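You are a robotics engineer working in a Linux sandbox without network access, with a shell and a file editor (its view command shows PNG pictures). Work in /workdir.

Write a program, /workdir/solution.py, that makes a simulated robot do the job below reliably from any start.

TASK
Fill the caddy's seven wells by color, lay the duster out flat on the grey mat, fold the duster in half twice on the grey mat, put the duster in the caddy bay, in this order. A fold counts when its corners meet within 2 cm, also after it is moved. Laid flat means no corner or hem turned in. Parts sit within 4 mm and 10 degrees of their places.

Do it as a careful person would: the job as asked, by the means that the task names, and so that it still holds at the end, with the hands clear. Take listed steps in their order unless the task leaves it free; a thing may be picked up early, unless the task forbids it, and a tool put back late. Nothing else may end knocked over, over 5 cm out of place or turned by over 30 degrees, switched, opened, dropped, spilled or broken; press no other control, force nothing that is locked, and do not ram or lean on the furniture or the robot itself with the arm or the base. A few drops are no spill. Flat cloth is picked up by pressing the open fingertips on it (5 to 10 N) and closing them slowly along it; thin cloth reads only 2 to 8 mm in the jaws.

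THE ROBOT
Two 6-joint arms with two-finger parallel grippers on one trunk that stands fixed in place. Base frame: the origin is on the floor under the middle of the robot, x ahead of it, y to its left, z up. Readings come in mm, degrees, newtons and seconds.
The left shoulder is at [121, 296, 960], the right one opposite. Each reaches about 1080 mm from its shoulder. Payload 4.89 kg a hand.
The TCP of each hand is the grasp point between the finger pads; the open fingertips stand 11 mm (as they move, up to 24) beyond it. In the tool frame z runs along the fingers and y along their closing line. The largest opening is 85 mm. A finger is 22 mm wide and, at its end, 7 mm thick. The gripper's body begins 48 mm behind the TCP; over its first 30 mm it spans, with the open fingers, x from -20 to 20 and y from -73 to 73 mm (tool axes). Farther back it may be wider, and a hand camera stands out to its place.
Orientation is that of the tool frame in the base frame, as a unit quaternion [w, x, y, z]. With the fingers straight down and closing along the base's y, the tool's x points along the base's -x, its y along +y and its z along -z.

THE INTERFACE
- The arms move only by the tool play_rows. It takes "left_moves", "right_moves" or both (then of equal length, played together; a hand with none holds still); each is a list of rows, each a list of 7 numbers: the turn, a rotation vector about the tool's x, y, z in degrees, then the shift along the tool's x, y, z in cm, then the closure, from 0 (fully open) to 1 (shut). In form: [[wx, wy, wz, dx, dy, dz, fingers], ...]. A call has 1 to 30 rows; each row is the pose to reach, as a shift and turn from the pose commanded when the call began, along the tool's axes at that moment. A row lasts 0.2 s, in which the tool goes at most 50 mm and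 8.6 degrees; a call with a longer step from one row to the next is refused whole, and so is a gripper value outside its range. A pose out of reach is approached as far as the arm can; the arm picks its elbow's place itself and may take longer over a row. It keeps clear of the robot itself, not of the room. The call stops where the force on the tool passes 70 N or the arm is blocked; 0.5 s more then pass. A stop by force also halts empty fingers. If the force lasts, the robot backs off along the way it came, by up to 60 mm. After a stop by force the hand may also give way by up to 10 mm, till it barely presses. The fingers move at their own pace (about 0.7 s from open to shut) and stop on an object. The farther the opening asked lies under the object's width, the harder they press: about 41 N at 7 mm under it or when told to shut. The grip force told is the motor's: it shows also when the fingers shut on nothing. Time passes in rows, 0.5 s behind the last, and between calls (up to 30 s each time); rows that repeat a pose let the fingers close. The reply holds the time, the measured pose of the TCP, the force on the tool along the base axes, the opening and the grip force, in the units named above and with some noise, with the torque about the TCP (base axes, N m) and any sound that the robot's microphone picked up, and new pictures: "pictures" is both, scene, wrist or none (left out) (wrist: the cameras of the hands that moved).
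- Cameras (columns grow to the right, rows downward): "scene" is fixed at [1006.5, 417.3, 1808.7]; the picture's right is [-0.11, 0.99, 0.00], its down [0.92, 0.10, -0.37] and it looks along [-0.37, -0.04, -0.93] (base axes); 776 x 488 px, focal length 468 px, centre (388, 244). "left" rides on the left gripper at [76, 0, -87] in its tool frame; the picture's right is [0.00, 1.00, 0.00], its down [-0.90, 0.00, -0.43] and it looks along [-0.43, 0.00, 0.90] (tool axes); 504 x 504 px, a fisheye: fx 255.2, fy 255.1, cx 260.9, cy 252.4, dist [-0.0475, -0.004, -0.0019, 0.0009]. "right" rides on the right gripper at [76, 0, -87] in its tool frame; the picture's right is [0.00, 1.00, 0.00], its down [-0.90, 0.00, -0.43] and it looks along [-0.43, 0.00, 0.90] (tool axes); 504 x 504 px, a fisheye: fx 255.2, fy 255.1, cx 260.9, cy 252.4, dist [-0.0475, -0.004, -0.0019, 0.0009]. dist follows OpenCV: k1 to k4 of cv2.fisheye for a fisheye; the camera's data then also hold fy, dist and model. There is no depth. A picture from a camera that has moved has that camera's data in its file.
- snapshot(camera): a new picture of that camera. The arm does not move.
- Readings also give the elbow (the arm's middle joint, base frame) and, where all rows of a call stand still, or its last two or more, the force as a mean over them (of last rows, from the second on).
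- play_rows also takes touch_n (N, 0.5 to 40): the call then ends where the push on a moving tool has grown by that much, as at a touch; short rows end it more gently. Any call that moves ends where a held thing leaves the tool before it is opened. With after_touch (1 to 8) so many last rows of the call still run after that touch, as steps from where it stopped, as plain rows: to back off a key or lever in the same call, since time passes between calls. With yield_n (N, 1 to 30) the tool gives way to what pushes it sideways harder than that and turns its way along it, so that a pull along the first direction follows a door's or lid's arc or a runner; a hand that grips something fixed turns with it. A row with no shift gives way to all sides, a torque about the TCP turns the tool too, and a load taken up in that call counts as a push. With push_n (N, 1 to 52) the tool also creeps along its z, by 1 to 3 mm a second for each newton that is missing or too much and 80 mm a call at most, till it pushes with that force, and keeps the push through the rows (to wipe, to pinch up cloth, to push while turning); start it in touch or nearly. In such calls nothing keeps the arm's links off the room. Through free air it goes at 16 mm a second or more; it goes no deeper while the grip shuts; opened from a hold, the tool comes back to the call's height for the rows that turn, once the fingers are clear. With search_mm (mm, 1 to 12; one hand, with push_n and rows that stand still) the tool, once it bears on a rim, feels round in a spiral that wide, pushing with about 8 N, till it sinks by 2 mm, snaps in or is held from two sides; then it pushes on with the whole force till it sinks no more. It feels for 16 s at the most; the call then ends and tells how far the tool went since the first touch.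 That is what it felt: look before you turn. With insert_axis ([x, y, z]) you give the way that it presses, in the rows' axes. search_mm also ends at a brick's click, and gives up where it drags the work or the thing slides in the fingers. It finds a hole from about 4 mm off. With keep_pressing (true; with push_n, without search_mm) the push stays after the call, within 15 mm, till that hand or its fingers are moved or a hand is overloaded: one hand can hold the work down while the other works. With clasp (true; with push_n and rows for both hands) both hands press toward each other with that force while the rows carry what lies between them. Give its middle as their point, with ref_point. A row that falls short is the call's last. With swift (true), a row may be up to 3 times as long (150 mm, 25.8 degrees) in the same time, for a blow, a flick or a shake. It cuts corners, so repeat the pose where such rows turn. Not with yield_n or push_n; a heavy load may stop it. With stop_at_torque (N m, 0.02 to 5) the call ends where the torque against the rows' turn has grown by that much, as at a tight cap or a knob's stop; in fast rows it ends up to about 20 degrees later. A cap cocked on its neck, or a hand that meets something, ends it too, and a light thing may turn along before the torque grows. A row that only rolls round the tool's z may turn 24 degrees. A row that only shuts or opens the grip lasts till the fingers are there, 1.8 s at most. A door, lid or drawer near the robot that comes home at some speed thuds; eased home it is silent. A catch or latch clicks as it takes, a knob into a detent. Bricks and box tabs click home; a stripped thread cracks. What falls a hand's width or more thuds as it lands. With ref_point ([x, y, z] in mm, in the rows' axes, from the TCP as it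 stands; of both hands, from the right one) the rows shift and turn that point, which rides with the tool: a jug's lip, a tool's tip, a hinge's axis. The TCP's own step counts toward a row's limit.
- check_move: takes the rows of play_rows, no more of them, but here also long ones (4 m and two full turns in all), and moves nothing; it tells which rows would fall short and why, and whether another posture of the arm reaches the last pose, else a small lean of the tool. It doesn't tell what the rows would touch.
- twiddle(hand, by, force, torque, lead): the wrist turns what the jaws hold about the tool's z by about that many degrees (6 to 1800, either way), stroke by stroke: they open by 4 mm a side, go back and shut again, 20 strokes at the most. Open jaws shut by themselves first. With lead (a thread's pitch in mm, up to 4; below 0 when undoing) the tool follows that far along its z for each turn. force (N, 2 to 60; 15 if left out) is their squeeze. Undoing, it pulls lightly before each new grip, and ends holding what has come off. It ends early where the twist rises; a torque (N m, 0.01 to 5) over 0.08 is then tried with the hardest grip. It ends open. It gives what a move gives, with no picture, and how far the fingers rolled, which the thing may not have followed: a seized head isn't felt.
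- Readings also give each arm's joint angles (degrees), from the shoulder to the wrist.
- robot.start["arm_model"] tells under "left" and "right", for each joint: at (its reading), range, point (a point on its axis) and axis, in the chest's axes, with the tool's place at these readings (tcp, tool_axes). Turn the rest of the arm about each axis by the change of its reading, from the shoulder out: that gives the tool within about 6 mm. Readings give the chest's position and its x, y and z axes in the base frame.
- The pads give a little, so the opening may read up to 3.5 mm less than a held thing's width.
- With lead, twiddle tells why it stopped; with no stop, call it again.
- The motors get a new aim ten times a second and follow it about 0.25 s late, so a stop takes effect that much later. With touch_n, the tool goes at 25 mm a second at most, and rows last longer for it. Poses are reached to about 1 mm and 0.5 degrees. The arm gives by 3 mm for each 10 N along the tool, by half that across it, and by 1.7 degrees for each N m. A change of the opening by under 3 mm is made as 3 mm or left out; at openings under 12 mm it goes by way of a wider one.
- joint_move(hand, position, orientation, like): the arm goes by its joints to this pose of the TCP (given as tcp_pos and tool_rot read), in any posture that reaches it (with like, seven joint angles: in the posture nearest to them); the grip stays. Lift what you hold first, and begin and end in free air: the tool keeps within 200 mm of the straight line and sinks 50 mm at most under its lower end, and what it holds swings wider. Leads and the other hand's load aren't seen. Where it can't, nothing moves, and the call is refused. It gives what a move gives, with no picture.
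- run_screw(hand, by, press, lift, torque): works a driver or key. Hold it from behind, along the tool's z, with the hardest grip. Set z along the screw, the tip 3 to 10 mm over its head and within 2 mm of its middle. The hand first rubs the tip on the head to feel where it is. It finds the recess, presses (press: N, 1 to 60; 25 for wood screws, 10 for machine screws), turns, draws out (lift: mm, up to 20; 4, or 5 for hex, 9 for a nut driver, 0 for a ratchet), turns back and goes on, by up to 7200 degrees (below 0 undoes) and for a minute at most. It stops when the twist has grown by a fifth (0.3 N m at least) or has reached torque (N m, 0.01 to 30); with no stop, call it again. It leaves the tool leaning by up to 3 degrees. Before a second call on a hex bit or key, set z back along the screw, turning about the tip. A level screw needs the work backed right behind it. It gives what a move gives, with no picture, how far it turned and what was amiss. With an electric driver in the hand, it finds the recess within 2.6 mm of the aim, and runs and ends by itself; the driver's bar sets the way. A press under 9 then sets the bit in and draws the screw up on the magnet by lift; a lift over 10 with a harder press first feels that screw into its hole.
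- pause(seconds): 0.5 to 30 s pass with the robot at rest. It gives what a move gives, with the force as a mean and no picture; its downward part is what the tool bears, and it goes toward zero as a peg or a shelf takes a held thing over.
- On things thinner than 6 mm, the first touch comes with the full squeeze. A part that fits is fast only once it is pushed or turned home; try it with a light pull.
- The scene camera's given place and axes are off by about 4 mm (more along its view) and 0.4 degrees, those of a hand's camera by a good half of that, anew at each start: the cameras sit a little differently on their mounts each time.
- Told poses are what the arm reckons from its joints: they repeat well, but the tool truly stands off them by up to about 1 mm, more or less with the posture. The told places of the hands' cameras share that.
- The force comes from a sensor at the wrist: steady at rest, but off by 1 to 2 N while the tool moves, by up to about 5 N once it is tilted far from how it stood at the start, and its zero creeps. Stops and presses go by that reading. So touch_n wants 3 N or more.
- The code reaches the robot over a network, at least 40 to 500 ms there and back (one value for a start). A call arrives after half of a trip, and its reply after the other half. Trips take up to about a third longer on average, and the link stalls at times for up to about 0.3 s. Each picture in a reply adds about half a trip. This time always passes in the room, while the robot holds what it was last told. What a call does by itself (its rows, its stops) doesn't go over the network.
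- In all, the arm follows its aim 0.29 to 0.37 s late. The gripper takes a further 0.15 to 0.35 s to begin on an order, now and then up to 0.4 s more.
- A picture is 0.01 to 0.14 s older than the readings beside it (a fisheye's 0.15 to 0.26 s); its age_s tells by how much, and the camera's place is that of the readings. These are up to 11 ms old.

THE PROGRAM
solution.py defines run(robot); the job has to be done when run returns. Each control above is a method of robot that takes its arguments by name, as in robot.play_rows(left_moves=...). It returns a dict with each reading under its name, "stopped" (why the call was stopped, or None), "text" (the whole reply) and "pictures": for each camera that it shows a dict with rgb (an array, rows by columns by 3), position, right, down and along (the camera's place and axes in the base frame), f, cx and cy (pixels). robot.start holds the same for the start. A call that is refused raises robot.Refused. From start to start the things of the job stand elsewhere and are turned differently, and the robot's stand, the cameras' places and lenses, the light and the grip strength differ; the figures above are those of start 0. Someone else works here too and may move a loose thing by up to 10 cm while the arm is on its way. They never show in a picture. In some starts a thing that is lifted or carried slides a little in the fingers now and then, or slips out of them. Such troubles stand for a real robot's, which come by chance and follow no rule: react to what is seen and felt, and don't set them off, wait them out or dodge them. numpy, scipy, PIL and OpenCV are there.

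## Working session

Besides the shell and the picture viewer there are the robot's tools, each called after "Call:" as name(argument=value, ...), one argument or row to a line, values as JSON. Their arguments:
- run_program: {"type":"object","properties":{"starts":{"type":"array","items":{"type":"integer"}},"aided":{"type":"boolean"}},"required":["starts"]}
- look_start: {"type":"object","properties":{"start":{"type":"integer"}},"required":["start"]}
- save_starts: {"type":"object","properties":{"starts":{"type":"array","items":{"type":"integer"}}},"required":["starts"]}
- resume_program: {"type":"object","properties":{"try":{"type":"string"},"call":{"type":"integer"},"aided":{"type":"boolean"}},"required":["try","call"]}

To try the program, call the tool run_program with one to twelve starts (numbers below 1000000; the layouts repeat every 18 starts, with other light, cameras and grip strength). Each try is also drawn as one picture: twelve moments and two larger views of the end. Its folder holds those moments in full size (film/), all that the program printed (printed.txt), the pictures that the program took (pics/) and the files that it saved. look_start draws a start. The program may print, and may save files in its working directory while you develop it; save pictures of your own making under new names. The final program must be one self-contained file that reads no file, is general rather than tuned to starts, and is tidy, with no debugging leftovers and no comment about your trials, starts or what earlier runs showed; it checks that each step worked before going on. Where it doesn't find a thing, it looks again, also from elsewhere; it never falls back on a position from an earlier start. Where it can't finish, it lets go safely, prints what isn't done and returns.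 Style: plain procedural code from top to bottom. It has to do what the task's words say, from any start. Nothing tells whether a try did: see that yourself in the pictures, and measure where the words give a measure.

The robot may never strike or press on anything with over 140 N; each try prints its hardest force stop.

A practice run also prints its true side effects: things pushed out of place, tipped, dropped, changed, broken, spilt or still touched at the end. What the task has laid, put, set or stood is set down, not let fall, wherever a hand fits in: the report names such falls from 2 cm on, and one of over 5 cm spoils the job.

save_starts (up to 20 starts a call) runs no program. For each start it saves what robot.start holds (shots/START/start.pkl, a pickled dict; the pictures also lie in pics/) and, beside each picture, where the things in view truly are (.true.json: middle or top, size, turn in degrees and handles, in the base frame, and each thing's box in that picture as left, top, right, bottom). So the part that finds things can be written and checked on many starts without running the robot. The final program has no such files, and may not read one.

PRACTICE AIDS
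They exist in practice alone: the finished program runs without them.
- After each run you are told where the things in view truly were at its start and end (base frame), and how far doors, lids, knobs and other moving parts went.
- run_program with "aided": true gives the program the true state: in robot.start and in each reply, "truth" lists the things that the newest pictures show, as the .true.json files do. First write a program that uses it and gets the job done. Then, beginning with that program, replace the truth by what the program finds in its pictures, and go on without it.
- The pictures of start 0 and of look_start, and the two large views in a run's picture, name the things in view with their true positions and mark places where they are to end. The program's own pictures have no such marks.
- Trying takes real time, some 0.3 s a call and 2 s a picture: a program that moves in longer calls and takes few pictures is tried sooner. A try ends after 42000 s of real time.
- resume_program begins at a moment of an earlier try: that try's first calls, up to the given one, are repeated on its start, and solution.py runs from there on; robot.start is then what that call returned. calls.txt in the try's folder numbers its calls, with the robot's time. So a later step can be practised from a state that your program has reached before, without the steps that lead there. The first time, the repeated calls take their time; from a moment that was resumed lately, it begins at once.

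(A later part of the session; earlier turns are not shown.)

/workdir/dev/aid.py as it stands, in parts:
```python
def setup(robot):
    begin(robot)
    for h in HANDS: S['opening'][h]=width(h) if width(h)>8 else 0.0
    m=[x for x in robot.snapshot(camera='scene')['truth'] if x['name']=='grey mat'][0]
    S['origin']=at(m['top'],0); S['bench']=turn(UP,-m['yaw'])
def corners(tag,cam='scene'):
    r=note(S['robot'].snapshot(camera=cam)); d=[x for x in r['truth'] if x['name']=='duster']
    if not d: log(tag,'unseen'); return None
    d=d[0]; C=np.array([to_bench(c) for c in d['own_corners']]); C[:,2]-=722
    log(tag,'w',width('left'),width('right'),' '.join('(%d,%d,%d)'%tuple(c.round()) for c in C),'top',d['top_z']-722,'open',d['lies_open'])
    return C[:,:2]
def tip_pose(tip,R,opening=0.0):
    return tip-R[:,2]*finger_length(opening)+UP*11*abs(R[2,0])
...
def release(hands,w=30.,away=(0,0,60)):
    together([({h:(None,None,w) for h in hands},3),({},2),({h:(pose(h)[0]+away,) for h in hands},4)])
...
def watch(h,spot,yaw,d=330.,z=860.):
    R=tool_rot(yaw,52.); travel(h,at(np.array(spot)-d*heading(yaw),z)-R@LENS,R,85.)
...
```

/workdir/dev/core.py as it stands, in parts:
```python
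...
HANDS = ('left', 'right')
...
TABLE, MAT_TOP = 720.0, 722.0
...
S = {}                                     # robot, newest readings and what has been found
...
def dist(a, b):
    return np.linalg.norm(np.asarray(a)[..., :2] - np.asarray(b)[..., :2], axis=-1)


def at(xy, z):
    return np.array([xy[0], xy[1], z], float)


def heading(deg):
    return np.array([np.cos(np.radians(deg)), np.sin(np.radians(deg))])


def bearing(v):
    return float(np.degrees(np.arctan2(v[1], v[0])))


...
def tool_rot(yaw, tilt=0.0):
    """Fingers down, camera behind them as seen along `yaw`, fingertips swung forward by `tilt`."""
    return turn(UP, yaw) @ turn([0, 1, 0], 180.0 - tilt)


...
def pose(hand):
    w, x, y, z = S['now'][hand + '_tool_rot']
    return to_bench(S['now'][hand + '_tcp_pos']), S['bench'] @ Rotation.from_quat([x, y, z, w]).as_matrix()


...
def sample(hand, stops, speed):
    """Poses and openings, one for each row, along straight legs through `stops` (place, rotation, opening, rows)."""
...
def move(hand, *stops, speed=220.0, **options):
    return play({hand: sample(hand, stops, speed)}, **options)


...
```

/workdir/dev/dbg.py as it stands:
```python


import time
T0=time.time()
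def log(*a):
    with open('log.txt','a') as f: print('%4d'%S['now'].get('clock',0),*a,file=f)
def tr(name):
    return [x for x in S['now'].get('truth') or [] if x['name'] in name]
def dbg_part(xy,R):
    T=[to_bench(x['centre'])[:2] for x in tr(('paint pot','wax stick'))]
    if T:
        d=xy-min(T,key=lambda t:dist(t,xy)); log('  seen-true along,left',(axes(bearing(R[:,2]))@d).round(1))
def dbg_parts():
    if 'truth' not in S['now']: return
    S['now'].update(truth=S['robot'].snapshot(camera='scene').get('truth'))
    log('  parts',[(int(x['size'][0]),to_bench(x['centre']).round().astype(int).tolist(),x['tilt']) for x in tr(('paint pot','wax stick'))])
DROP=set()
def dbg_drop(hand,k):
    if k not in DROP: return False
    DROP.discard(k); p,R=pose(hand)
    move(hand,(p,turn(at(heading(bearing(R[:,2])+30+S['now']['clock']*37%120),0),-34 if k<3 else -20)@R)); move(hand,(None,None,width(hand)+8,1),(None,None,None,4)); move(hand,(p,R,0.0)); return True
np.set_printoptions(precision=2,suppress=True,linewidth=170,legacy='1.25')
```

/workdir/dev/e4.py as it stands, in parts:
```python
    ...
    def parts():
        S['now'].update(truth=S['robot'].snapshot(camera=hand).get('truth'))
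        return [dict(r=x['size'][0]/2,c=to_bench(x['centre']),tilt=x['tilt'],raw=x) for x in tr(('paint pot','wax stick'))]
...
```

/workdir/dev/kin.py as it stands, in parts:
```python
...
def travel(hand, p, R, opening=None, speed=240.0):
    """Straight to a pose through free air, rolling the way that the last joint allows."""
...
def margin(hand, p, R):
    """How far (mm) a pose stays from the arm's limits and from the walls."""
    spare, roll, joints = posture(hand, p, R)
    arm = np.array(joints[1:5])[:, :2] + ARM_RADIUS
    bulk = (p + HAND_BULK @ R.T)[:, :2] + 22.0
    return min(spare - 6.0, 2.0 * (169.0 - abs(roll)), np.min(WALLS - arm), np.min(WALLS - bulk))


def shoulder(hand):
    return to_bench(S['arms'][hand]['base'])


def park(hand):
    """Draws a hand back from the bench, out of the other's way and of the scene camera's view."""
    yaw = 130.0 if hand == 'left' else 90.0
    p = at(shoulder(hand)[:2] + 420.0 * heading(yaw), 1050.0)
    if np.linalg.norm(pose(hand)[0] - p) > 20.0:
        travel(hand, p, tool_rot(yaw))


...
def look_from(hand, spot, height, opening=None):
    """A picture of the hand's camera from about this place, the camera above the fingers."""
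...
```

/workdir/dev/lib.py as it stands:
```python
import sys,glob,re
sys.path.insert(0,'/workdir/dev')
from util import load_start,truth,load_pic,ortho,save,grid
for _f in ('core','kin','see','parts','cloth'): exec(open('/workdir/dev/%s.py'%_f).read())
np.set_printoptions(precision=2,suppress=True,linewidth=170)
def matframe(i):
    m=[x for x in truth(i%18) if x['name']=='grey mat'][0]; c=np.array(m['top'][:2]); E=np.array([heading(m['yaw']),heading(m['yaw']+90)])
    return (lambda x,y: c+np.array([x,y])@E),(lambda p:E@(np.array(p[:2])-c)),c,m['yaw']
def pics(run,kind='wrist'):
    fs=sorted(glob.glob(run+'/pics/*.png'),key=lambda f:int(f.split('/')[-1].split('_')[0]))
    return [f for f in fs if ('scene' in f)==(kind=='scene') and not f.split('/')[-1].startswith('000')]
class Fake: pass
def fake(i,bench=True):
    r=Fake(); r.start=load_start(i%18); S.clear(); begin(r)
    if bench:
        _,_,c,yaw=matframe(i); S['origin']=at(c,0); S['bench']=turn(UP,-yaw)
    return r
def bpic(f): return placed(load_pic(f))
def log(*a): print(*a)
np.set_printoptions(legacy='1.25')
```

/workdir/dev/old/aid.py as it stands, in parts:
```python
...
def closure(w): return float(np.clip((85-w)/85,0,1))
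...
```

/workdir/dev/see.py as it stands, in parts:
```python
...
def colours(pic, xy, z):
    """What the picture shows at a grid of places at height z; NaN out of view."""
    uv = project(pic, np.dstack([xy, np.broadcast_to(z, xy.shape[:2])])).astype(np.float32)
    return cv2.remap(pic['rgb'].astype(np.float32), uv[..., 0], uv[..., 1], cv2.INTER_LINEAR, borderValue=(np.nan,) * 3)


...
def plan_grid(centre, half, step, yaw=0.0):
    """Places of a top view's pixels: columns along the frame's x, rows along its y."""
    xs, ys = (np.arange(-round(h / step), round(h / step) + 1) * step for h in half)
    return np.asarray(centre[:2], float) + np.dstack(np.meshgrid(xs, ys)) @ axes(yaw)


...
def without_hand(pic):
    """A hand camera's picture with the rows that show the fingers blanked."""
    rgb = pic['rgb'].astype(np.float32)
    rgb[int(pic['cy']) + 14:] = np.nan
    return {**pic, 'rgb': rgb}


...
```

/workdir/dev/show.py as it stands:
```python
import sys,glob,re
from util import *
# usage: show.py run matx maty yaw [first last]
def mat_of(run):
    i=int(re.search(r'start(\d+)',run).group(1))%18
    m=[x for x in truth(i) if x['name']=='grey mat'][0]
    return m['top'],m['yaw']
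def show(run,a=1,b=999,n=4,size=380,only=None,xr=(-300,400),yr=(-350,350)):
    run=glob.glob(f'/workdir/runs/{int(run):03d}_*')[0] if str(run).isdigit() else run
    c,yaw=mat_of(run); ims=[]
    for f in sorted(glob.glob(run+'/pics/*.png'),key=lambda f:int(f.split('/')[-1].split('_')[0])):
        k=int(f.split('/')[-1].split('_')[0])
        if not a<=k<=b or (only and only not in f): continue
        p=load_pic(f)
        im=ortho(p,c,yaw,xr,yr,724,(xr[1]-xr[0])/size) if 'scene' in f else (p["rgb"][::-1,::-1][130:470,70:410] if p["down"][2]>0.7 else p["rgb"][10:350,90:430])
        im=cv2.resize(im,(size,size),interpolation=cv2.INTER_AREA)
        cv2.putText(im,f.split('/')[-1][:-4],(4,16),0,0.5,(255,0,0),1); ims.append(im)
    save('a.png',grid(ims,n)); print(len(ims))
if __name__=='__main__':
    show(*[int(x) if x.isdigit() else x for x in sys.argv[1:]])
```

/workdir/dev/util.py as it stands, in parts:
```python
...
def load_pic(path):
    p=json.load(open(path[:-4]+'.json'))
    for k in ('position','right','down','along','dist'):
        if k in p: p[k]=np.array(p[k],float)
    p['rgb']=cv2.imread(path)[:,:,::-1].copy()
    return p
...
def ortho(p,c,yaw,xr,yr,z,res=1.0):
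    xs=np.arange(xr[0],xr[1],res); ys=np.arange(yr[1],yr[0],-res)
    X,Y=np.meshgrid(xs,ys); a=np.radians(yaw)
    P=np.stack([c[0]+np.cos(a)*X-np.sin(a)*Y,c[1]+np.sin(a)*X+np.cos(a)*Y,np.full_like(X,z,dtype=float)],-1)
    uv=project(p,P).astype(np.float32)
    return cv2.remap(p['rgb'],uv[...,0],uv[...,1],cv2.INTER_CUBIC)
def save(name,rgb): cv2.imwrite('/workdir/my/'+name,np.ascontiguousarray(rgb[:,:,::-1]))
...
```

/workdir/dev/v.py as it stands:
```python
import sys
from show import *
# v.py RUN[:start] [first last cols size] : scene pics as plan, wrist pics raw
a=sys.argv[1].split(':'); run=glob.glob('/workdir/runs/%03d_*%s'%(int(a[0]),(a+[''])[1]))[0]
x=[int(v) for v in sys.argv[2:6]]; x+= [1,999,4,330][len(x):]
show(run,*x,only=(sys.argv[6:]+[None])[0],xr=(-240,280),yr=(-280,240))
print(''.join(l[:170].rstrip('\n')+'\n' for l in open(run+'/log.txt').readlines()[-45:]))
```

View /workdir/my/a.png

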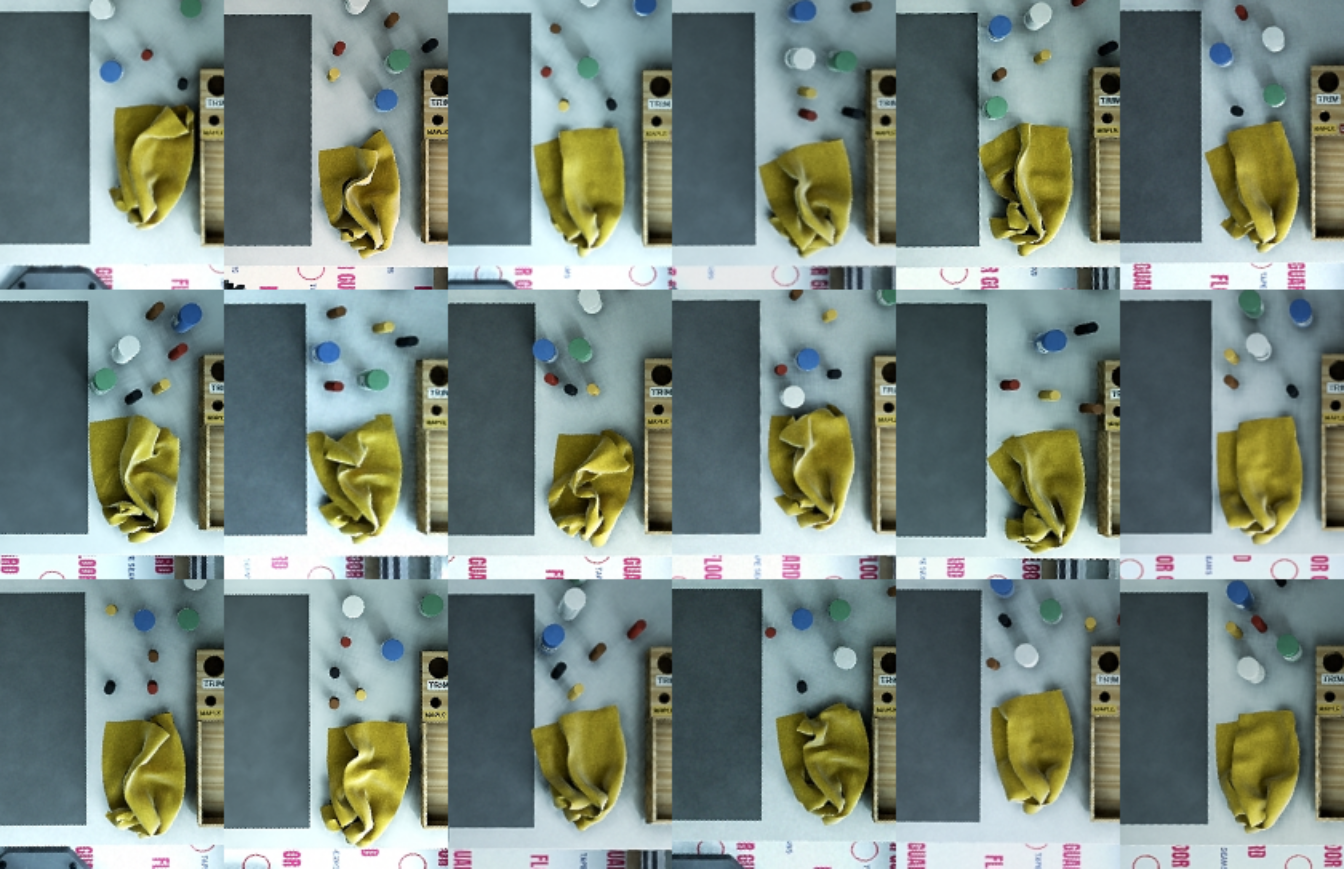

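```bash
cd /workdir/dev; cat > cloth.py <<'E'


# ---------------------------------------------------------------- seeing the duster

def yellowness(rgb):
    return np.nan_to_num((rgb[..., :2].min(-1) - rgb[..., 2]) / (rgb[..., :2].max(-1) + 20.0))


def disc(radius):
    return cv2.getStructuringElement(cv2.MORPH_ELLIPSE, (2 * radius + 1, 2 * radius + 1))


def duster_outline(pic, z=MAT_TOP + 2.0):
    """Points round the largest strongly yellow patch of the bench, counter-clockwise; None if there is none."""
    grid = plan_grid((130.0, 10.0), (560.0, 330.0), 1.0)
    yellow = cv2.GaussianBlur(yellowness(colours(pic, grid, z)), (0, 0), 1.0)
    if np.sum(yellow > 0.36) < 3000:
        return None
    level = np.percentile(yellow[yellow > 0.36], 75)
    core = cv2.morphologyEx(np.uint8(yellow > 0.66 * level), cv2.MORPH_OPEN, disc(2))
    mask = cv2.morphologyEx(cv2.dilate(core, disc(4)) & (yellow > 0.42 * level), cv2.MORPH_CLOSE, disc(2))
    ring = max(cv2.findContours(mask, cv2.RETR_EXTERNAL, cv2.CHAIN_APPROX_NONE)[0], key=cv2.contourArea)[::-1, 0]
    return grid[ring[:, 1], ring[:, 0]]


def area(ring):
    return cv2.contourArea(np.float32(ring))


def four_corners(ring):
    """The four points of an outline that span the most, counter-clockwise."""
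    hull = cv2.convexHull(np.float32(ring))[:, 0].astype(float)
    cross = lambda a, b: a[..., 0] * b[..., 1] - a[..., 1] * b[..., 0]
    spans = cross(hull[None, :, None] - hull[:, None, None], hull[None, None, :] - hull[:, None, None])
    i, j = np.unravel_index((spans.max(2) - spans.min(2)).argmax(), spans.shape[:2])
    return hull[[i, spans[i, j].argmin(), j, spans[i, j].argmax()]]
E
cat > mk.sh <<'E'
cd /workdir/dev; cat core.py kin.py see.py parts.py cloth.py "$@" > ../solution.py; python3 -m py_compile ../solution.py
E
sed -i "s/for _f in ('core','kin','see','parts')/for _f in ('core','kin','see','parts','cloth')/" lib.py
cat > e1.py <<'E'


def run(robot):
    setup(robot)
    h='right'; g='left'
    pic=without_hand(look_from(h,np.array([25.,-70.]),960.,0.))
    Q=four_corners(duster_outline(pic,726.)); log(Q); corners('start',h)
    k=np.argmax((Q+np.roll(Q,-1,0))[:,0]); a,b=Q[k],Q[(k+1)%4]
    m=(a+b)/2; f=heading(bearing(b-a)+90); log(m,f)
    watch(g,m-[50,0],90.,330.)
    R=tool_rot(bearing(f)-90)
    w=52.; bite=30.
    def st(w,z):
        return tip_pose(at(m+f*(bite-w/2),722+z),R,w),R,w
    travel(h,*st(w,60)); move(h,st(w,25),(*st(w,10),3)); move(h,(None,None,None,7),push_n=7.); corners('down',h); log(pose(h)[0]-st(w,0)[0])
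    for ws in ((46,40,34,28,22),(17,12,8,4,0)):
        move(h,*[(at(st(v,0)[0],pose(h)[0][2]),None,v,2) for v in ws],(None,None,None,2),push_n=7.); corners(ws[-1],h)
    log(pose(h)[0]-st(0,0)[0])
    p,R=pose(h); tip=lambda s,z:(p+at(-f*s,z),R)
    move(h,tip(0,40),speed=100); corners('40',g)
    move(h,tip(0,90),speed=100); corners('90',g)
    move(h,tip(-30,190),speed=100); corners('190',g)
    move(h,tip(-60,150),tip(-20,100),tip(70,5),speed=100); corners('down',g)
    release([h],30.); corners('rel',g); park(h); corners('end')
E
sh mk.sh dbg.py aid.py e1.py; cat ../runs/053_start3/log.txt | tail -2 | cut -c1-170
```

```text
 224 rel w 50.4 84.7 (-39,-130,6) (-30,-124,0) (-40,-121,1) (-34,-125,1) top 18.0 open 0.27
 229 end w 50.4 84.7 (-39,-130,6) (-30,-124,0) (-40,-121,1) (-34,-125,1) top 18.0 open 0.27
```

Call:
resume_program(
  try="053_start3",
  call=110,
  aided=true,
)

```text
start 3: the program ran to its end; ended at 275 s after 26 calls; force stops 0; side effects: none; picture: runs/054_start3/film.png
truly, at the start (base frame, mm): paint pot middle [931.0, -249.0, 746.0], turned -151.0 degrees; paint pot middle [926.0, -325.0, 746.0], turned 73.0 degrees; paint pot middle [1018.0, -252.0, 746.0], turned 13.0 degrees; wax stick middle [869.0, -263.0, 745.0], turned -116.0 degrees; wax stick middle [827.0, -264.0, 745.0], turned -18.0 degrees; wax stick middle [1026.0, -364.0, 745.0], turned 45.0 degrees; wax stick middle [830.0, -346.0, 745.0], turned -105.0 degrees; duster middle [654.0, -272.0, 735.0], its own corners [[638.0, -208.0, 721.0], [557.0, -256.0, 721.0], [773.0, -309.0, 721.0], [727.0, -180.0, 722.0]], 32% lying open; grey mat top [798.0, 25.0, 722.0], turned -90.0 degrees; caddy bay top [686.0, -483.0, 726.0], turned -90.0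 degrees; touch-up caddy middle [748.0, -483.0, 738.0], turned -90.0 degrees
truly, at the end (base frame, mm): paint pot middle [931.0, -249.0, 746.0], turned -151.0 degrees; paint pot middle [926.0, -325.0, 746.0], turned 73.0 degrees; paint pot middle [1018.0, -252.0, 746.0], turned 13.0 degrees; wax stick middle [869.0, -263.0, 745.0], turned -116.0 degrees; wax stick middle [827.0, -264.0, 745.0], turned -18.0 degrees; wax stick middle [1026.0, -364.0, 745.0], turned 45.0 degrees; wax stick middle [830.0, -346.0, 745.0], turned -105.0 degrees; duster middle [748.0, -56.0, 731.0], its own corners [[682.0, 5.0, 728.0], [688.0, -15.0, 724.0], [685.0, -6.0, 722.0], [693.0, 0.0, 723.0]], 23% lying open; grey mat top [798.0, 25.0, 722.0], turned -90.0 degrees; caddy bay top [686.0, -483.0, 726.0], turned -90.0 degrees; touch-up caddy middle [748.0, -483.0, 738.0], turned -90.0 degrees
```

```bash
cd /workdir/dev; python3 v.py 54 1 999 4 330
```

```text
13
 236 [[  92. -119.]
 [  80.   18.]
 [ -72.  -11.]
 [ -39. -132.]]
 236 start w 50.4 0.0 (-39,-130,6) (-30,-124,0) (-40,-121,1) (-34,-125,1) top 18.0 open 0.27
 236 [ 86.  -50.5] [-1.   -0.09]
 250 down w 85.1 53.2 (-39,-131,5) (-30,-124,0) (-40,-121,1) (-34,-125,1) top 19.0 open 0.27
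 250 [-0.02 -0.05  2.13]
 254 22 w 85.1 22.0 (-38,-131,6) (-30,-124,0) (-40,-121,1) (-34,-125,1) top 20.0 open 0.26
 257 0 w 85.1 7.2 (-40,-132,4) (-30,-124,0) (-41,-122,1) (-35,-125,1) top 33.0 open 0.24
 257 [ 0.29 -0.38  3.2 ]
 258 40 w 85.1 3.2 (-36,-130,6) (-30,-124,0) (-39,-121,1) (-34,-125,1) top 63.0 open 0.22
 260 90 w 85.1 3.2 (1,-122,1) (2,-117,0) (-2,-113,1) (-1,-117,1) top 116.0 open 0.16
 262 190 w 85.1 3.2 (24,-120,82) (54,-104,64) (39,-109,71) (32,-104,66) top 216.0 open 0.06
 267 down w 85.1 3.6 (21,-116,6) (40,-110,2) (31,-113,0) (25,-105,1) top 32.0 open 0.22
 271 rel w 85.1 30.4 (20,-116,6) (40,-110,2) (31,-113,0) (25,-105,1) top 31.0 open 0.23
 274 end w 85.1 30.4 (20,-116,6) (40,-110,2) (31,-113,0) (25,-105,1) top 31.0 open 0.23
```

View /workdir/my/a.png

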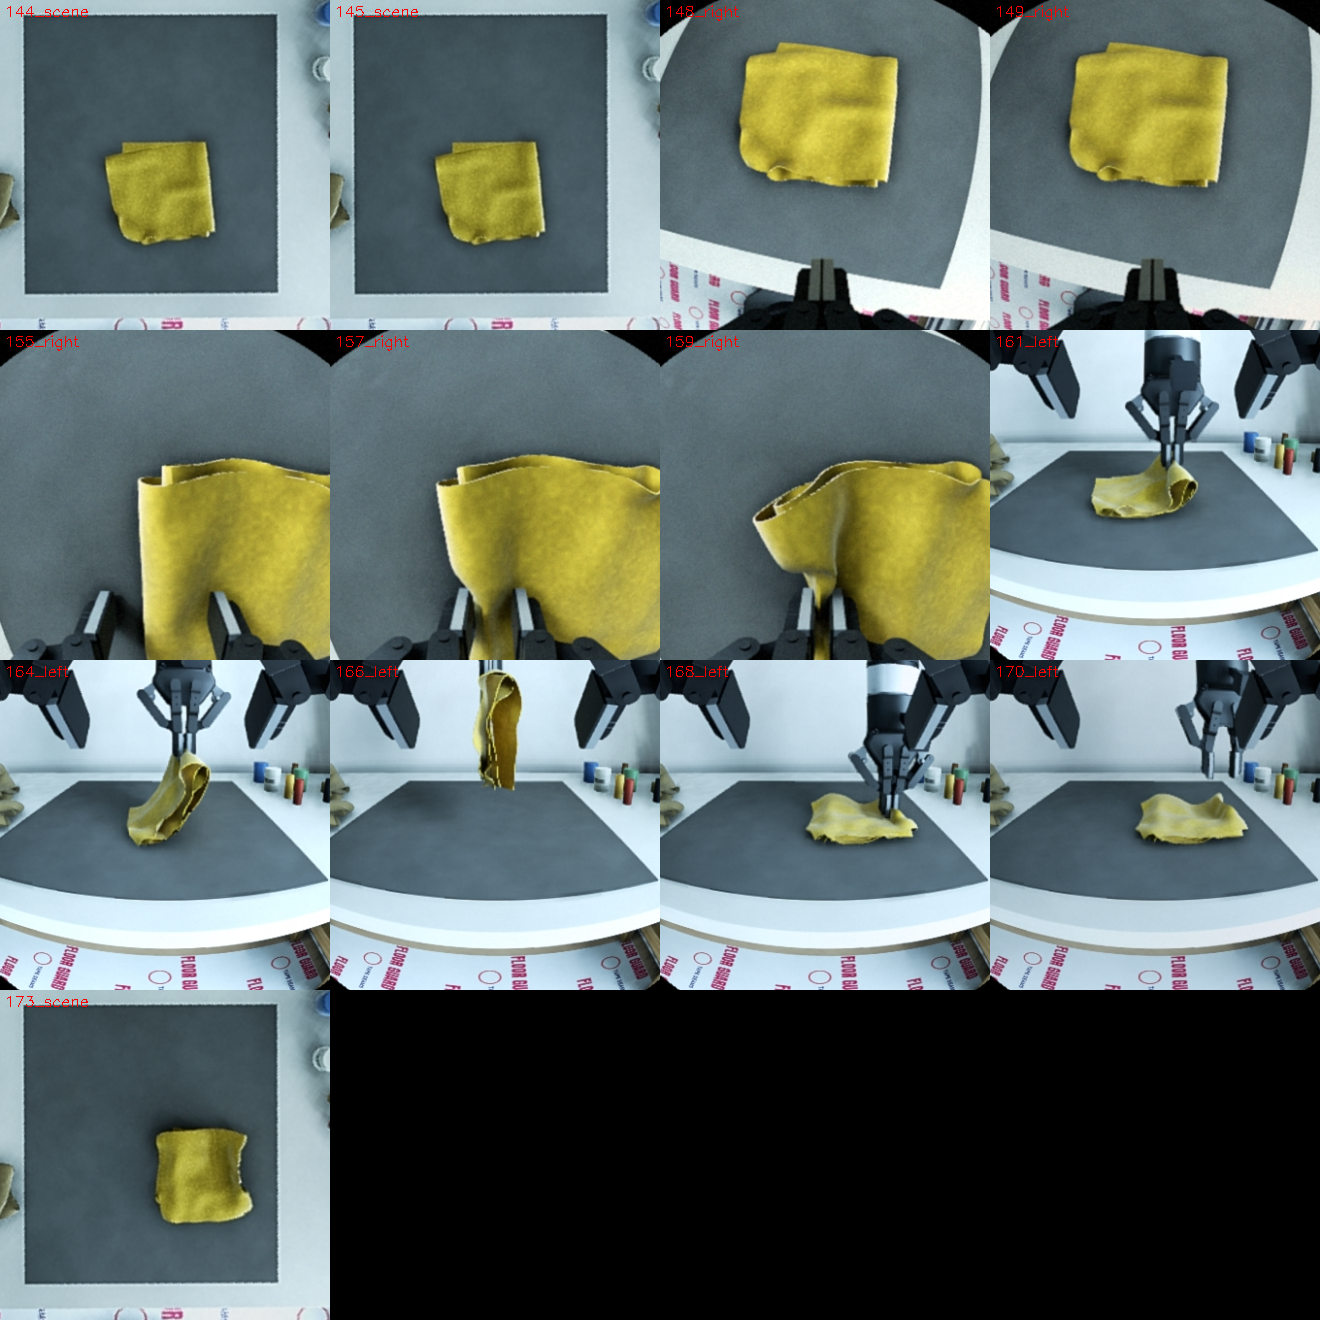

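```bash
cd /workdir/dev; for r in 022_start0 028_start3 035_start3; do echo "## $r"; sed -n '/^def run/,$p' ../runs/$r/solution.py; cut -c1-150 ../runs/$r/log.txt 2>/dev/null | tail -12; done; cat > t2.py <<'E'
from lib import *
from show import mat_of
ims=[]
for run in sorted(glob.glob('/workdir/runs/008_*')):
    c,yaw=mat_of(run); f=pics(run,'scene')
    print(run,[x.split('/')[-1] for x in f]); print(open(run+'/printed.txt').read()[-330:])
    ims.append(ortho(load_pic(f[-1]),c,yaw,(-240,420),(-290,200),724,1.6))
save('a.png',grid(ims,3))
E
python3 t2.py | cut -c1-170
```

```text
## 022_start0
def run(robot):
    begin(robot)
    centre,yaw,q=find_mat(placed(robot.start['pictures']['scene']))
    S['origin']=at(centre,0); S['bench']=turn(UP,-yaw)
    _,c,cy=find_caddy(placed(robot.start['pictures']['scene']),(0,50),(750,330))
    S['caddy']=c,cy
    hand=min(HANDS,key=lambda h:dist(shoulder(h),c))
    park('left' if hand=='right' else 'right')
    DROP.update([1,4])
    try:
        fill_wells(hand)
    except Trouble as e: print(e)
    dbg_parts()
    print(S['now']['clock'],time.time()-T0)
 283   seen-true along,left [2.5 0.1]
 292  well [ 0.01 -0.54] 19.57 0.93
 297  peck [0. 0.] 725.5 38.8
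 302 sight_caddy 0.55 [499.6  39.4] 0.0
 302   colour 0 [0.05 0.54 0.84  inf  inf  inf  inf]
 302   colour 1 [0.62 0.04 0.51  inf  inf  inf  inf]
 302   colour 2 [0.91 0.54 0.05  inf  inf  inf  inf]
 302   colour 3 [ inf  inf  inf 0.07 0.67 0.58 1.28]
 302   colour 4 [ inf  inf  inf 0.71 0.08 0.29 0.93]
 302   colour 5 [ inf  inf  inf 0.67 0.36 0.04 0.74]
 302   colour 6 [ inf  inf  inf 1.28 0.95 0.74 0.07]
 302   parts [(39, [435, 82, 752], 0), (39, [502, 82, 752], 0), (39, [570, 81, 752], 0), (19, [427, 17, 751], 0), (19, [477, 17, 751], 0), (19, [527, 
## 028_start3
def run(robot):
    setup(robot)
    for h in HANDS: move(h,(pose(h)[0]+60*UP,None))
    C=corners('start')
    mid=C.mean(0); E=[C[0]+unit(C[3]-C[0])*149,C[1]+unit(C[2]-C[1])*149]
    u=unit(E[1]-E[0]); cl=bearing(u)+90; f=heading(cl)
    T={'left':E[0]+u*25,'right':E[1]-u*25}
    pinch({h:(T[h],grip_rot(h,at(T[h],722),cl)) for h in HANDS})
    carry([({h:at(T[h],722+60) for h in HANDS},cl),({h:at(T[h]-f*100,722+165) for h in HANDS},cl)])
    corners('up')
    carry([({h:at(T[h]-f*(100-d),722+z) for h in HANDS},cl) for d,z in ((30,125),(170,12))])
    release(HANDS)
    for h in HANDS: park(h)
    corners('fold1')
  71 start w 43.1 43.1 (-147,-195,1) (148,-190,2) (138,78,1) (-139,75,1) top 18.0 open 0.94
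  94   pinch [(1.3, 7.9, 4.8), (1.8, 8.4, 2.1)]
  97 up w 2.1 2.1 (-142,-138,31) (145,-144,31) (151,-143,34) (-143,-138,33) top 175.0 open 0.1
 111 fold1 w 29.6 30.4 (-147,-106,1) (147,-100,4) (153,-100,3) (-144,-105,1) top 20.0 open 0.49
## 035_start3
def run(robot):
    setup(robot)
    C=corners('start')
    E=[C[0]+unit(C[3]-C[0])*144,C[1]+unit(C[2]-C[1])*144]
    u=unit(E[1]-E[0]); cl=bearing(u)+90; f=heading(cl)
    T={'left':E[0]+u*25,'right':E[1]-u*25}
    pinch({h:(T[h],grip_rot(h,at(T[h],722),cl)) for h in HANDS},42.,7.)
    carry([({h:at(T[h],722+60) for h in HANDS},cl),({h:at(T[h]-f*100,722+165) for h in HANDS},cl)])
    carry([({h:at(T[h]-f*(100-d),722+z) for h in HANDS},cl) for d,z in ((30,125),(170,12))])
    release(HANDS)
    for h in HANDS: park(h)
    C=corners('fold1')
    u=unit(C[1]+C[2]-C[0]-C[3]); f=heading(bearing(u)+90); N=C.mean(0)
    R=tool_rot(bearing(f),30.)
    travel('right',tip_pose(at(N,722+60),R,45),R,45.)
    pic=look('right'); N=hem_at(pic,N,-f); O=hem_at(snap('scene'),N+f*143,f,728.)
    log('N',N,'O',O)
  71 start w 43.1 43.1 (-147,-195,1) (148,-190,2) (138,78,1) (-139,75,1) top 18.0 open 0.94
  90   pinch [(1.3, 8.0, 1.5), (1.8, 7.1, 2.1)]
 107 fold1 w 29.6 30.0 (-149,-112,1) (146,-104,4) (152,-105,4) (-146,-111,1) top 16.0 open 0.5
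 112 N [   0.93 -115.5 ] O [-2.57 32.46]
/workdir/runs/008_start0 ['001_scene.png', '013_scene.png']
-192.0, 721.0], [344.0, 33.0, 722.0], [249.0, 38.0, 722.0]] {'top_z': 773.0, 'lies_open': 0.35}
  touch 720.95 [-0.1  0.5  2.8]
  shut 723.45 [-0.9 -1.6  6.5] 2.0 None
done t 24.2 real 85 w 50.8 85.2 [[15.0, -211.0, 723.0], [154.0, -156.0, 723.0], [28.0, 103.0, 723.0], [-193.0, -53.0, 723.0]] {'top_z': 760.0, 'lies_open': 0.74}

/workdir/runs/008_start1 ['001_scene.png', '012_scene.png']
es)
right joints allow a turn about the tool's z of: [100.0, -240.0]
chest position: [0.0, -0.0, 960.1]
chest axes: [[1.0, 0.0, 0.0], [0.0, 1.0, 0.0], [0.0, 0.0, 1.0]]
done t 19.1 real 62 w 85.2 50.9 [[72.0, -204.0, 725.0], [217.0, -178.0, 723.0], [108.0, 87.0, 723.0], [-134.0, -60.0, 722.0]] {'top_z': 764.0, 'lies_open': 0.77}

/workdir/runs/008_start2 ['001_scene.png', '012_scene.png']
ouch 723.75 [ 0.3 -0.1 -0.2]
  shut 726.05 [-0.4  0.3  0.2] 11.2 stopped in row 8 (left hand): the held thing left the tool; the commanded pose is now the measured one
done t 21.9 real 45 w 50.8 85.2 [[232.0, -143.0, 721.0], [288.0, -237.0, 721.0], [327.0, -6.0, 722.0], [204.0, -29.0, 724.0]] {'top_z': 776.0, 'lies_open': 0.37}

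/workdir/runs/008_start3 ['001_scene.png', '011_scene.png']
es)
right joints allow a turn about the tool's z of: [90.0, -250.0]
chest position: [0.0, -0.1, 959.9]
chest axes: [[1.0, 0.0, 0.0], [0.0, 1.0, 0.0], [0.0, 0.0, 1.0]]
done t 20.5 real 38 w 85.1 50.7 [[233.0, -160.0, 721.0], [281.0, -241.0, 721.0], [334.0, -24.0, 721.0], [201.0, -60.0, 722.0]] {'top_z': 769.0, 'lies_open': 0.34}

/workdir/runs/008_start4 ['001_scene.png', '012_scene.png']
xes: [[1.0, 0.0, -0.0001], [0.0, 1.0, 0.0], [0.0001, 0.0, 1.0]]
stopped in row 3 (left hand): the held thing left the tool; the commanded pose is now the measured one
done t 20.0 real 47 w 51.1 85.0 [[218.0, -167.0, 721.0], [273.0, -235.0, 721.0], [315.0, -13.0, 721.0], [209.0, -42.0, 728.0]] {'top_z': 772.0, 'lies_open': 0.37}

/workdir/runs/008_start8 ['001_scene.png', '014_scene.png']
-240.0, 721.0], [323.0, -23.0, 721.0], [245.0, -28.0, 722.0]] {'top_z': 771.0, 'lies_open': 0.32}
  touch 721.75 [ 0.1 -0.3  0.5]
  shut 723.85 [ 0.7 -0.9  6.2] 2.1 None
done t 24.8 real 80 w 51.1 85.0 [[-5.0, -238.0, 721.0], [86.0, -192.0, 739.0], [41.0, 78.0, 723.0], [-190.0, -58.0, 727.0]] {'top_z': 764.0, 'lies_open': 0.66}
```

View /workdir/my/a.png

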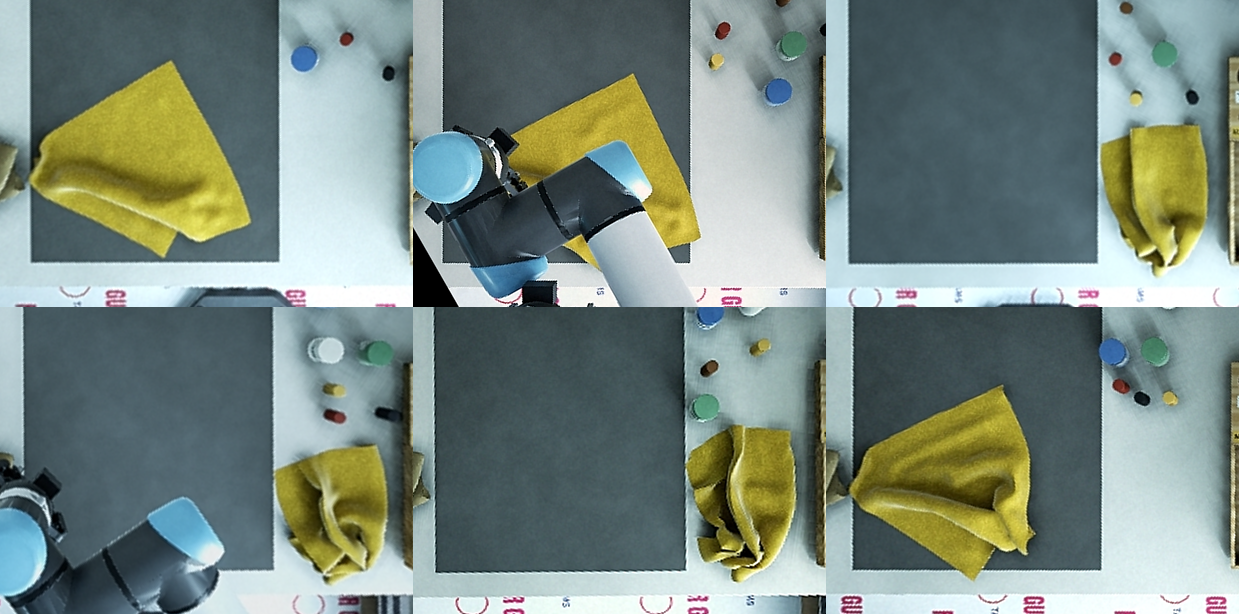

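```bash
cd /workdir/dev; for r in 010_start3 017_start0 018_start0 019_start0; do echo "## $r"; sed -n '/^def run/,$p' ../runs/$r/solution.py | head -32 | cut -c1-190; grep -v '^\(left\|right\|chest\|clock\)' ../runs/$r/printed.txt | cut -c1-150 | tail -8; done
```

```text
## 010_start3
def run(robot):
    setup(robot)
    C=first_drag()
    if MY<-60: pair={'left':3,'right':2}; out=np.array([0,1.]); cen=np.array([0,-55.])
    else: pair={'left':2,'right':1}; out=np.array([1.,0]); cen=np.array([40,-60.])
    e=unit(C[pair['right']]-C[pair['left']]); n=np.array([-e[1],e[0]])
    sg={'left':-1,'right':1}
    tips={h:M(*(C[pair[h]]-sg[h]*e*16-n*15),722) for h in H}
    Rs={h:hold_rot(h,tips[h],MY+bearing(n)) for h in H}
    pinch2(tips,Rs,w=45)
    half=L/2-18
    e2=np.array([out[1],-out[0]])
    def bar(c,z,e=e2,half=half): return ({h:M(*(c+sg[h]*e*half),722+z) for h in H},MY+bearing(e)+90)
    mid=(C[pair['right']]+C[pair['left']])/2-n*15
    Rs=carry([bar(mid,40,e,np.linalg.norm(tips['left']-tips['right'])/2),bar(cen,200),bar(cen-out*80,300)],Rs)
    look('hang')
    Rs=carry([bar(cen-out*140,290),bar(cen-out*110,240),bar(cen+out*60,80),bar(cen+out*125,20),bar(cen+out*128,3)],Rs)
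    both([{**{h:(None,None,0.5) for h in H},'n':4},{h:(pose(h)[0]+UP*80,None) for h in H}])
    park('right');park('left')
    look('laid')
start t0 r0 w 85.1 85.1 (233,-160,-1) (281,-241,-1) (334,-25,-1) (205,-71,0) top 48.0 open 0.32
  pinch touch 1.8 end 4.1 f 8.6 w 10.1 
SHORT None of reach, approached as far as the arm can: row 20 (row 20: joint 3 at its end (1 is at the shoulder); short by 24.0 mm and 0.0 degrees)
drag t24 r60 w 85.1 51.7 (125,-145,1) (233,-158,-1) (165,124,1) (-113,25,1) top 33.0 open 0.74
  pinch2 [(np.float64(3.5), np.float64(7.4), 5.1), (np.float64(4.1), np.float64(7.0), 2.1)] None
hang t51 r153 w 2.1 2.1 (-120,-115,28) (147,-139,32) (141,-135,296) (-138,-137,294) top 308.0 open 0.13
laid t68 r192 w 43.1 43.1 (-147,-195,1) (148,-190,2) (138,78,1) (-139,75,1) top 18.0 open 0.94
## 017_start0
def run(robot):
    T=setup(robot)
    h='left' if MY>-60 else 'right'; o='right' if h=='left' else 'left'
    park(o)
    b=S['arms'][h]['base']
    def view(x,y,z,t=25,dy=-25):
        c=M(x,y,z); R=reach_rot(bearing(c-b)+dy,t)
        p=c-R@np.array([76,0,-87.])
        print(posture(h,p,R)[:2])
        travel(h,p,R); move(h,(None,None,None,1)); snap(h)
        print(S['now'][h+'_joint angles'], toM(pose(h)[0]).round())
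    view(330,130,1020)
    view(480,40,980)
    view(500,50,920)
    view(445,80,890)
    view(560,30,890)
    for x in T:
        if x['name'] in('paint pot','wax stick'):
            c=toM(x['centre']); 
            if c[1]<240: view(c[0],c[1],920,t=30)
(np.float64(88.57880953284086), np.float64(145.4641033304601))
[-14.0, 63.1, 0.0, 53.8, 141.3, 71.9, 145.5] [371. 218. 806.]
(np.float64(275.2906426857959), np.float64(141.74612366738586))
[-19.4, 42.2, 0.0, 97.3, 163.0, 70.6, 142.0] [226. 100. 807.]
(np.float64(209.52044493868152), np.float64(143.28010578977003))
[-16.1, 48.6, 0.0, 84.2, 156.6, 71.0, 143.2] [288. 130. 806.]
(np.float64(197.6600588037703), np.float64(143.52687833798342))
[-10.3, 49.8, 0.0, 81.3, 154.4, 70.7, 143.4] [354.  79. 807.]
## 018_start0
def run(robot):
    T=setup(robot)
    h='left' if MY>-60 else 'right'; o='right' if h=='left' else 'left'
    park(o)
    b=S['arms'][h]['base']
    parts=[x for x in T if x['name'] in('paint pot','wax stick')]
    parts.sort(key=lambda x:np.linalg.norm(np.array(x['centre'][:2])-b[:2]))
    wells={39:[(440,83),(508,83),(576,83)],19:[(433,19),(483,19),(533,19),(583,19)]}
    offs={39:[0,1.5,3],19:[0,1,2,3.5]}
    for x in parts:
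        D=int(x['size'][0]); top=x['foot_top_z'][1]; c=np.array(x['centre'][:2])
        dy=-25 if h=='left' else 25
        R=reach_rot(bearing(c-b[:2])+dy,35); g=closure(D+20)
        G=lambda c,z,R: at(c,z-8)-R[:,2]*10
        travel(h,G(c,top,R)+UP*60,R,g)
        pic=look_pic(h)
        c1,r,q=fit_ring(pic,c,top,D/2,5)
        print('part',D,'seen-true',(c1-c).round(1),round(r,1),round(q,2))
        move(h,(G(c1,top,R)+UP*30,R),(G(c1,top,R),R),speed=80)
        move(h,(None,None,1.0,1)); w=width(h); f=force(h)
        move(h,(G(c1,top,R)+UP*65,R),speed=120)
        wl=M(*wells[D].pop(0),739)[:2]
        R2=reach_rot(bearing(wl-b[:2])+dy,35); back=heading(bearing(wl-b[:2])+dy)*(60 if D>30 else 35)
        move(h,(G(wl-back,top,R2)+UP*65,R2),speed=150)
        pic=look_pic(h); p,Rn=pose(h)
        held=p+Rn[:,2]*10+UP*8
        c2,r,q=fit_ring(pic,held,held[2],D/2,5)
        w2,rw,qw=fit_ring(pic,wl,739,D/2+.6,5)
        print(' w',w,width(h),f,'held',(c2-held[:2]).round(1),round(r,2),round(q,2),'well',(w2-wl).round(1),round(rw,2),round(qw,2))
        off=offs[D].pop(0)
        aim=p+at(w2-c2+off*heading(70),0); bottom=held[2]-(top-720)
        zr=aim[2]-bottom+739
 w 19.2 0.0 [1.3 1.8 0.6] held [ 1.  -2.4] 9.59 0.49 well [-2.4  3.4] 9.85 0.76
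 off 3.5 touch at 719.9 [-0.1  1.5  4.4] None
 now []
part 39 seen-true [3.5 0.6] 18.5 1.0
 w 38.8 38.8 [1.4 1.8 0.5] held [ 3.2 -0.3] 20.22 0.64 well [0.7 3.5] 20.79 0.5
 off 3 touch at 744.6 [2.  0.6 0.2] stopped in row 4 (left hand): the force on the tool changed by as much as was asked; the commanded pose now lies o
 search 726.3 [ 1.8 -5.5] [4.7 5.2 6.2] None clock: 185.7|left_tcp_pos: [1043.8, 203.0, 778.5]|left_tool_rot: [0.095, 0.902, -0.307, 0.289]|left_force
 now [([573.0, 85.0, 752.0], 0)]
## 019_start0
def run(robot):
    begin(robot)
    centre,yaw,q=find_mat(placed(robot.start['pictures']['scene']))
    S['origin']=at(centre,0); S['bench']=turn(UP,-yaw)
    _,c,cy=find_caddy(placed(robot.start['pictures']['scene']),(0,50),(750,330))
    hand=min(HANDS,key=lambda h:dist(shoulder(h),c))
    park('left' if hand=='right' else 'right')
    true_up(hand,look_from(hand,c,990.0,0.0))
    read_caddy(hand,[c])
    spot=on_caddy(np.array([-180.,120.]))
    wanted=list(range(7))
    found=survey(hand,spot,wanted)
    n=0
    while found:
        k=min(found,key=lambda k:dist(found[k],shoulder(hand))); xy=found.pop(k); n+=1
        a,b,t=plan_carry(hand,k,xy,[(v,WELLS[j][0]) for j,v in found.items()])
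        if pick_part(hand,k,xy,a,t) is None:
            print('LOST pick',n,k,xy,pose(hand)[0],width(hand)); look(hand); dbg_parts(); look_from(hand,xy,1000.,0.); continue
        if not seat_part(hand,k,b,t):
            print('LOST seat',n,k,pose(hand)[0],width(hand)); look(hand); dbg_parts()
    look_from(hand,S['caddy'][0],990.,0.); dbg_parts()
 well 0.49 [502.7   39.71] 0.0 [-0.49 -0.21] 10.12 0.92
 peck [0. 0.] 726.1 18.8
 plan [ 0.6 12.   0.  35. ]
 close [387.69 225.03] 1.0 [0.49 0.19 0.36 9.7  9.74 9.56 9.38]
  seen-true along,left [ 2.3 -0.4]
 well 0.41 [504.71  39.5 ] 0.0 [-0.19 -0.6 ] 19.68 0.94
 peck [0. 0.] 725.9 38.8
  parts [(39, [435, 81, 752], 0), (39, [502, 80, 752], 0), (39, [570, 80, 752], 0), (19, [428, 18, 751], 0), (19, [476, 16, 751], 0), (19, [224, 300, 
```

```bash
cd /workdir/dev; for r in 009_start2 010_start2; do echo "## $r"; grep -v '^\(left\|right\|chest\|clock\)' ../runs/$r/printed.txt | cut -c1-190 | tail -9; done; python3 - <<'E'
from lib import *
for i in (0,3,1,6,7):
    r=fake(i); print(i,shoulder('left'),shoulder('right'))
print(S['arms']['left'])
E
sed -n '/^def show/,$p' show.py | head -3; grep -n "would meet" -r ../runs/*/log.txt ../runs/*/printed.txt | cut -c1-60 | head -20
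```

```text
## 009_start2
corner 0 left (-255.7785356878182, 0)
  pinch touch 3.1 end 5.3 f 7.0 w 7.2 
pull t95 r257 w 42.8 85.2 (-110,-209,2) (71,-228,1) (132,37,1) (-81,62,2) top 32.0 open 0.61
corner 2 left (80.20881545579138, 0)
  pinch touch 3.7 end 5.8 f 8.3 w 2.0 
pull t116 r306 w 42.8 85.2 (-59,-194,1) (124,-173,1) (201,107,0) (-59,81,4) top 25.0 open 0.68
corner 1 left (-4.3365870239399555, 0)
  pinch touch 2.6 end 5.1 f 0.9 w 2.0 
pull t138 r352 w 42.8 85.2 (-65,-197,1) (182,-185,0) (218,88,-1) (-59,81,4) top 21.0 open 0.88
## 010_start2
  pinch touch 3.5 end 5.2 f 7.0 w 3.5 
drag t33 r90 w 51.5 85.2 (68,-146,7) (212,-109,-1) (161,99,1) (-103,64,7) top 51.0 open 0.6
  pinch2 [(np.float64(5.0), np.float64(7.3), 2.8), (np.float64(5.2), np.float64(8.2), 2.5)] stopped in row 10 (left hand): the held thing left the tool; the commanded pose is now the measure
hang t59 r171 w 2.0 2.0 (-31,-215,45) (-34,-201,287) (-41,82,294) (-56,70,27) top 308.0 open 0.09
SHORT None would meet the other arm; short by 4.0 mm and 0.0 degrees)
SHORT None w 5: the arm would meet the other arm; short by 19.0 mm and 0.0 degrees)
SHORT None out of reach, approached as far as the arm can: row 1 (row 1: the arm would meet the other arm; short by 36.0 mm and 1.0 degrees)
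SHORT None h: 42.8
laid t68 r189 w 42.8 42.8 (-69,-170,13) (-118,-203,27) (-146,83,7) (-86,101,1) top 33.0 open 0.25
0 [-279.17 -458.91  960.  ] [  314.8  -1052.88   960.  ]
3 [-394.9 -738.   959.9] [ 445.1 -738.   959.9]
1 [-395.  -738.   960.1] [ 445.  -738.   960.1]
6 [-444.9 -737.9  959.9] [ 395.1 -737.9  959.9]
7 [-445.1 -737.9  960.1] [ 394.9 -737.9  960.1]
{'base': array([ 60.1, 420.1, 960.1]), 'side': -134.02544, 'upper': 425.0083951324224, 'fore': 392.0179150150763, 'neck': 99.97002360500728, 'hand': 242.07009831034108}
def show(run,a=1,b=999,n=4,size=380,only=None,xr=(-300,400),yr=(-350,350)):
    run=glob.glob(f'/workdir/runs/{int(run):03d}_*')[0] if str(run).isdigit() else run
    c,yaw=mat_of(run); ims=[]
../runs/047_start3/log.txt:9: 153 SHORT  ['d out of reach, a
../runs/048_start3/log.txt:2: 155 SHORT  ['d out of reach, a
../runs/051_start3/log.txt:5: 150 SHORT  [' out of reach, ap
../runs/051_start3/log.txt:8: 155 SHORT  ['d out of reach, a
../runs/008_start1/printed.txt:4:SHORT None t of reach, appr
../runs/008_start1/printed.txt:8:SHORT None ht hand out of r
../runs/008_start1/printed.txt:12:SHORT None t hand out of r
../runs/008_start3/printed.txt:4:SHORT None t hand out of re
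../runs/008_start3/printed.txt:8:SHORT None ht hand out of r
../runs/008_start3/printed.txt:12:SHORT None ht hand out of 
../runs/010_start2/printed.txt:6:SHORT None would meet the o
../runs/010_start2/printed.txt:11:SHORT None w 5: the arm wo
../runs/010_start2/printed.txt:16:SHORT None out of reach, a
```

```bash
cd /workdir/dev; cat > e2.py <<'E'


def run(robot):
    import pickle
    setup(robot)
    rng=np.random.default_rng(1); out=[]
    D=dist(shoulder('right'),(0,0))>1000
    for yl,yr in ((60.,90.),(-20.,200.),(200.,10.)):
        travel('right',at((230,-230),900),tool_rot(yr,10.))
        travel('left',at((-150,-50),900),tool_rot(yl))
        P0={h:pose(h) for h in HANDS}
        n=0
        while n<45:
            T={}
            c=rng.uniform([-150,-220,750],[200,-100 if D else 0,1030])
            for h in HANDS:
                y0=(yl if h=='left' else yr)
                p=c if h=='right' else c+at(heading(rng.uniform(60,220))*rng.uniform(60,300),rng.uniform(-20,20))
                T[h]=p,tool_rot(y0+rng.uniform(-70,70),rng.uniform(-30,30))
            tr={h:sample(h,[(*T[h],rng.choice([0.,45.,80.]),24)],9999.) for h in HANDS}
            if any(margin(h,p,R)<5 for h in HANDS for p,R,_ in tr[h]): continue
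            n+=1
            mv={h+'_moves':[[*np.degrees(Rotation.from_matrix(P0[h][1].T@Q).as_rotvec()).tolist(),*(P0[h][1].T@(q-P0[h][0])/10).tolist(),closure(w)] for q,Q,w in tr[h]] for h in HANDS}
            out.append((tr,robot.check_move(**mv)['text']))
    pickle.dump(out,open('probe.pkl','wb'))
E
sh mk.sh dbg.py aid.py e2.py
```

```text
(no output)
```

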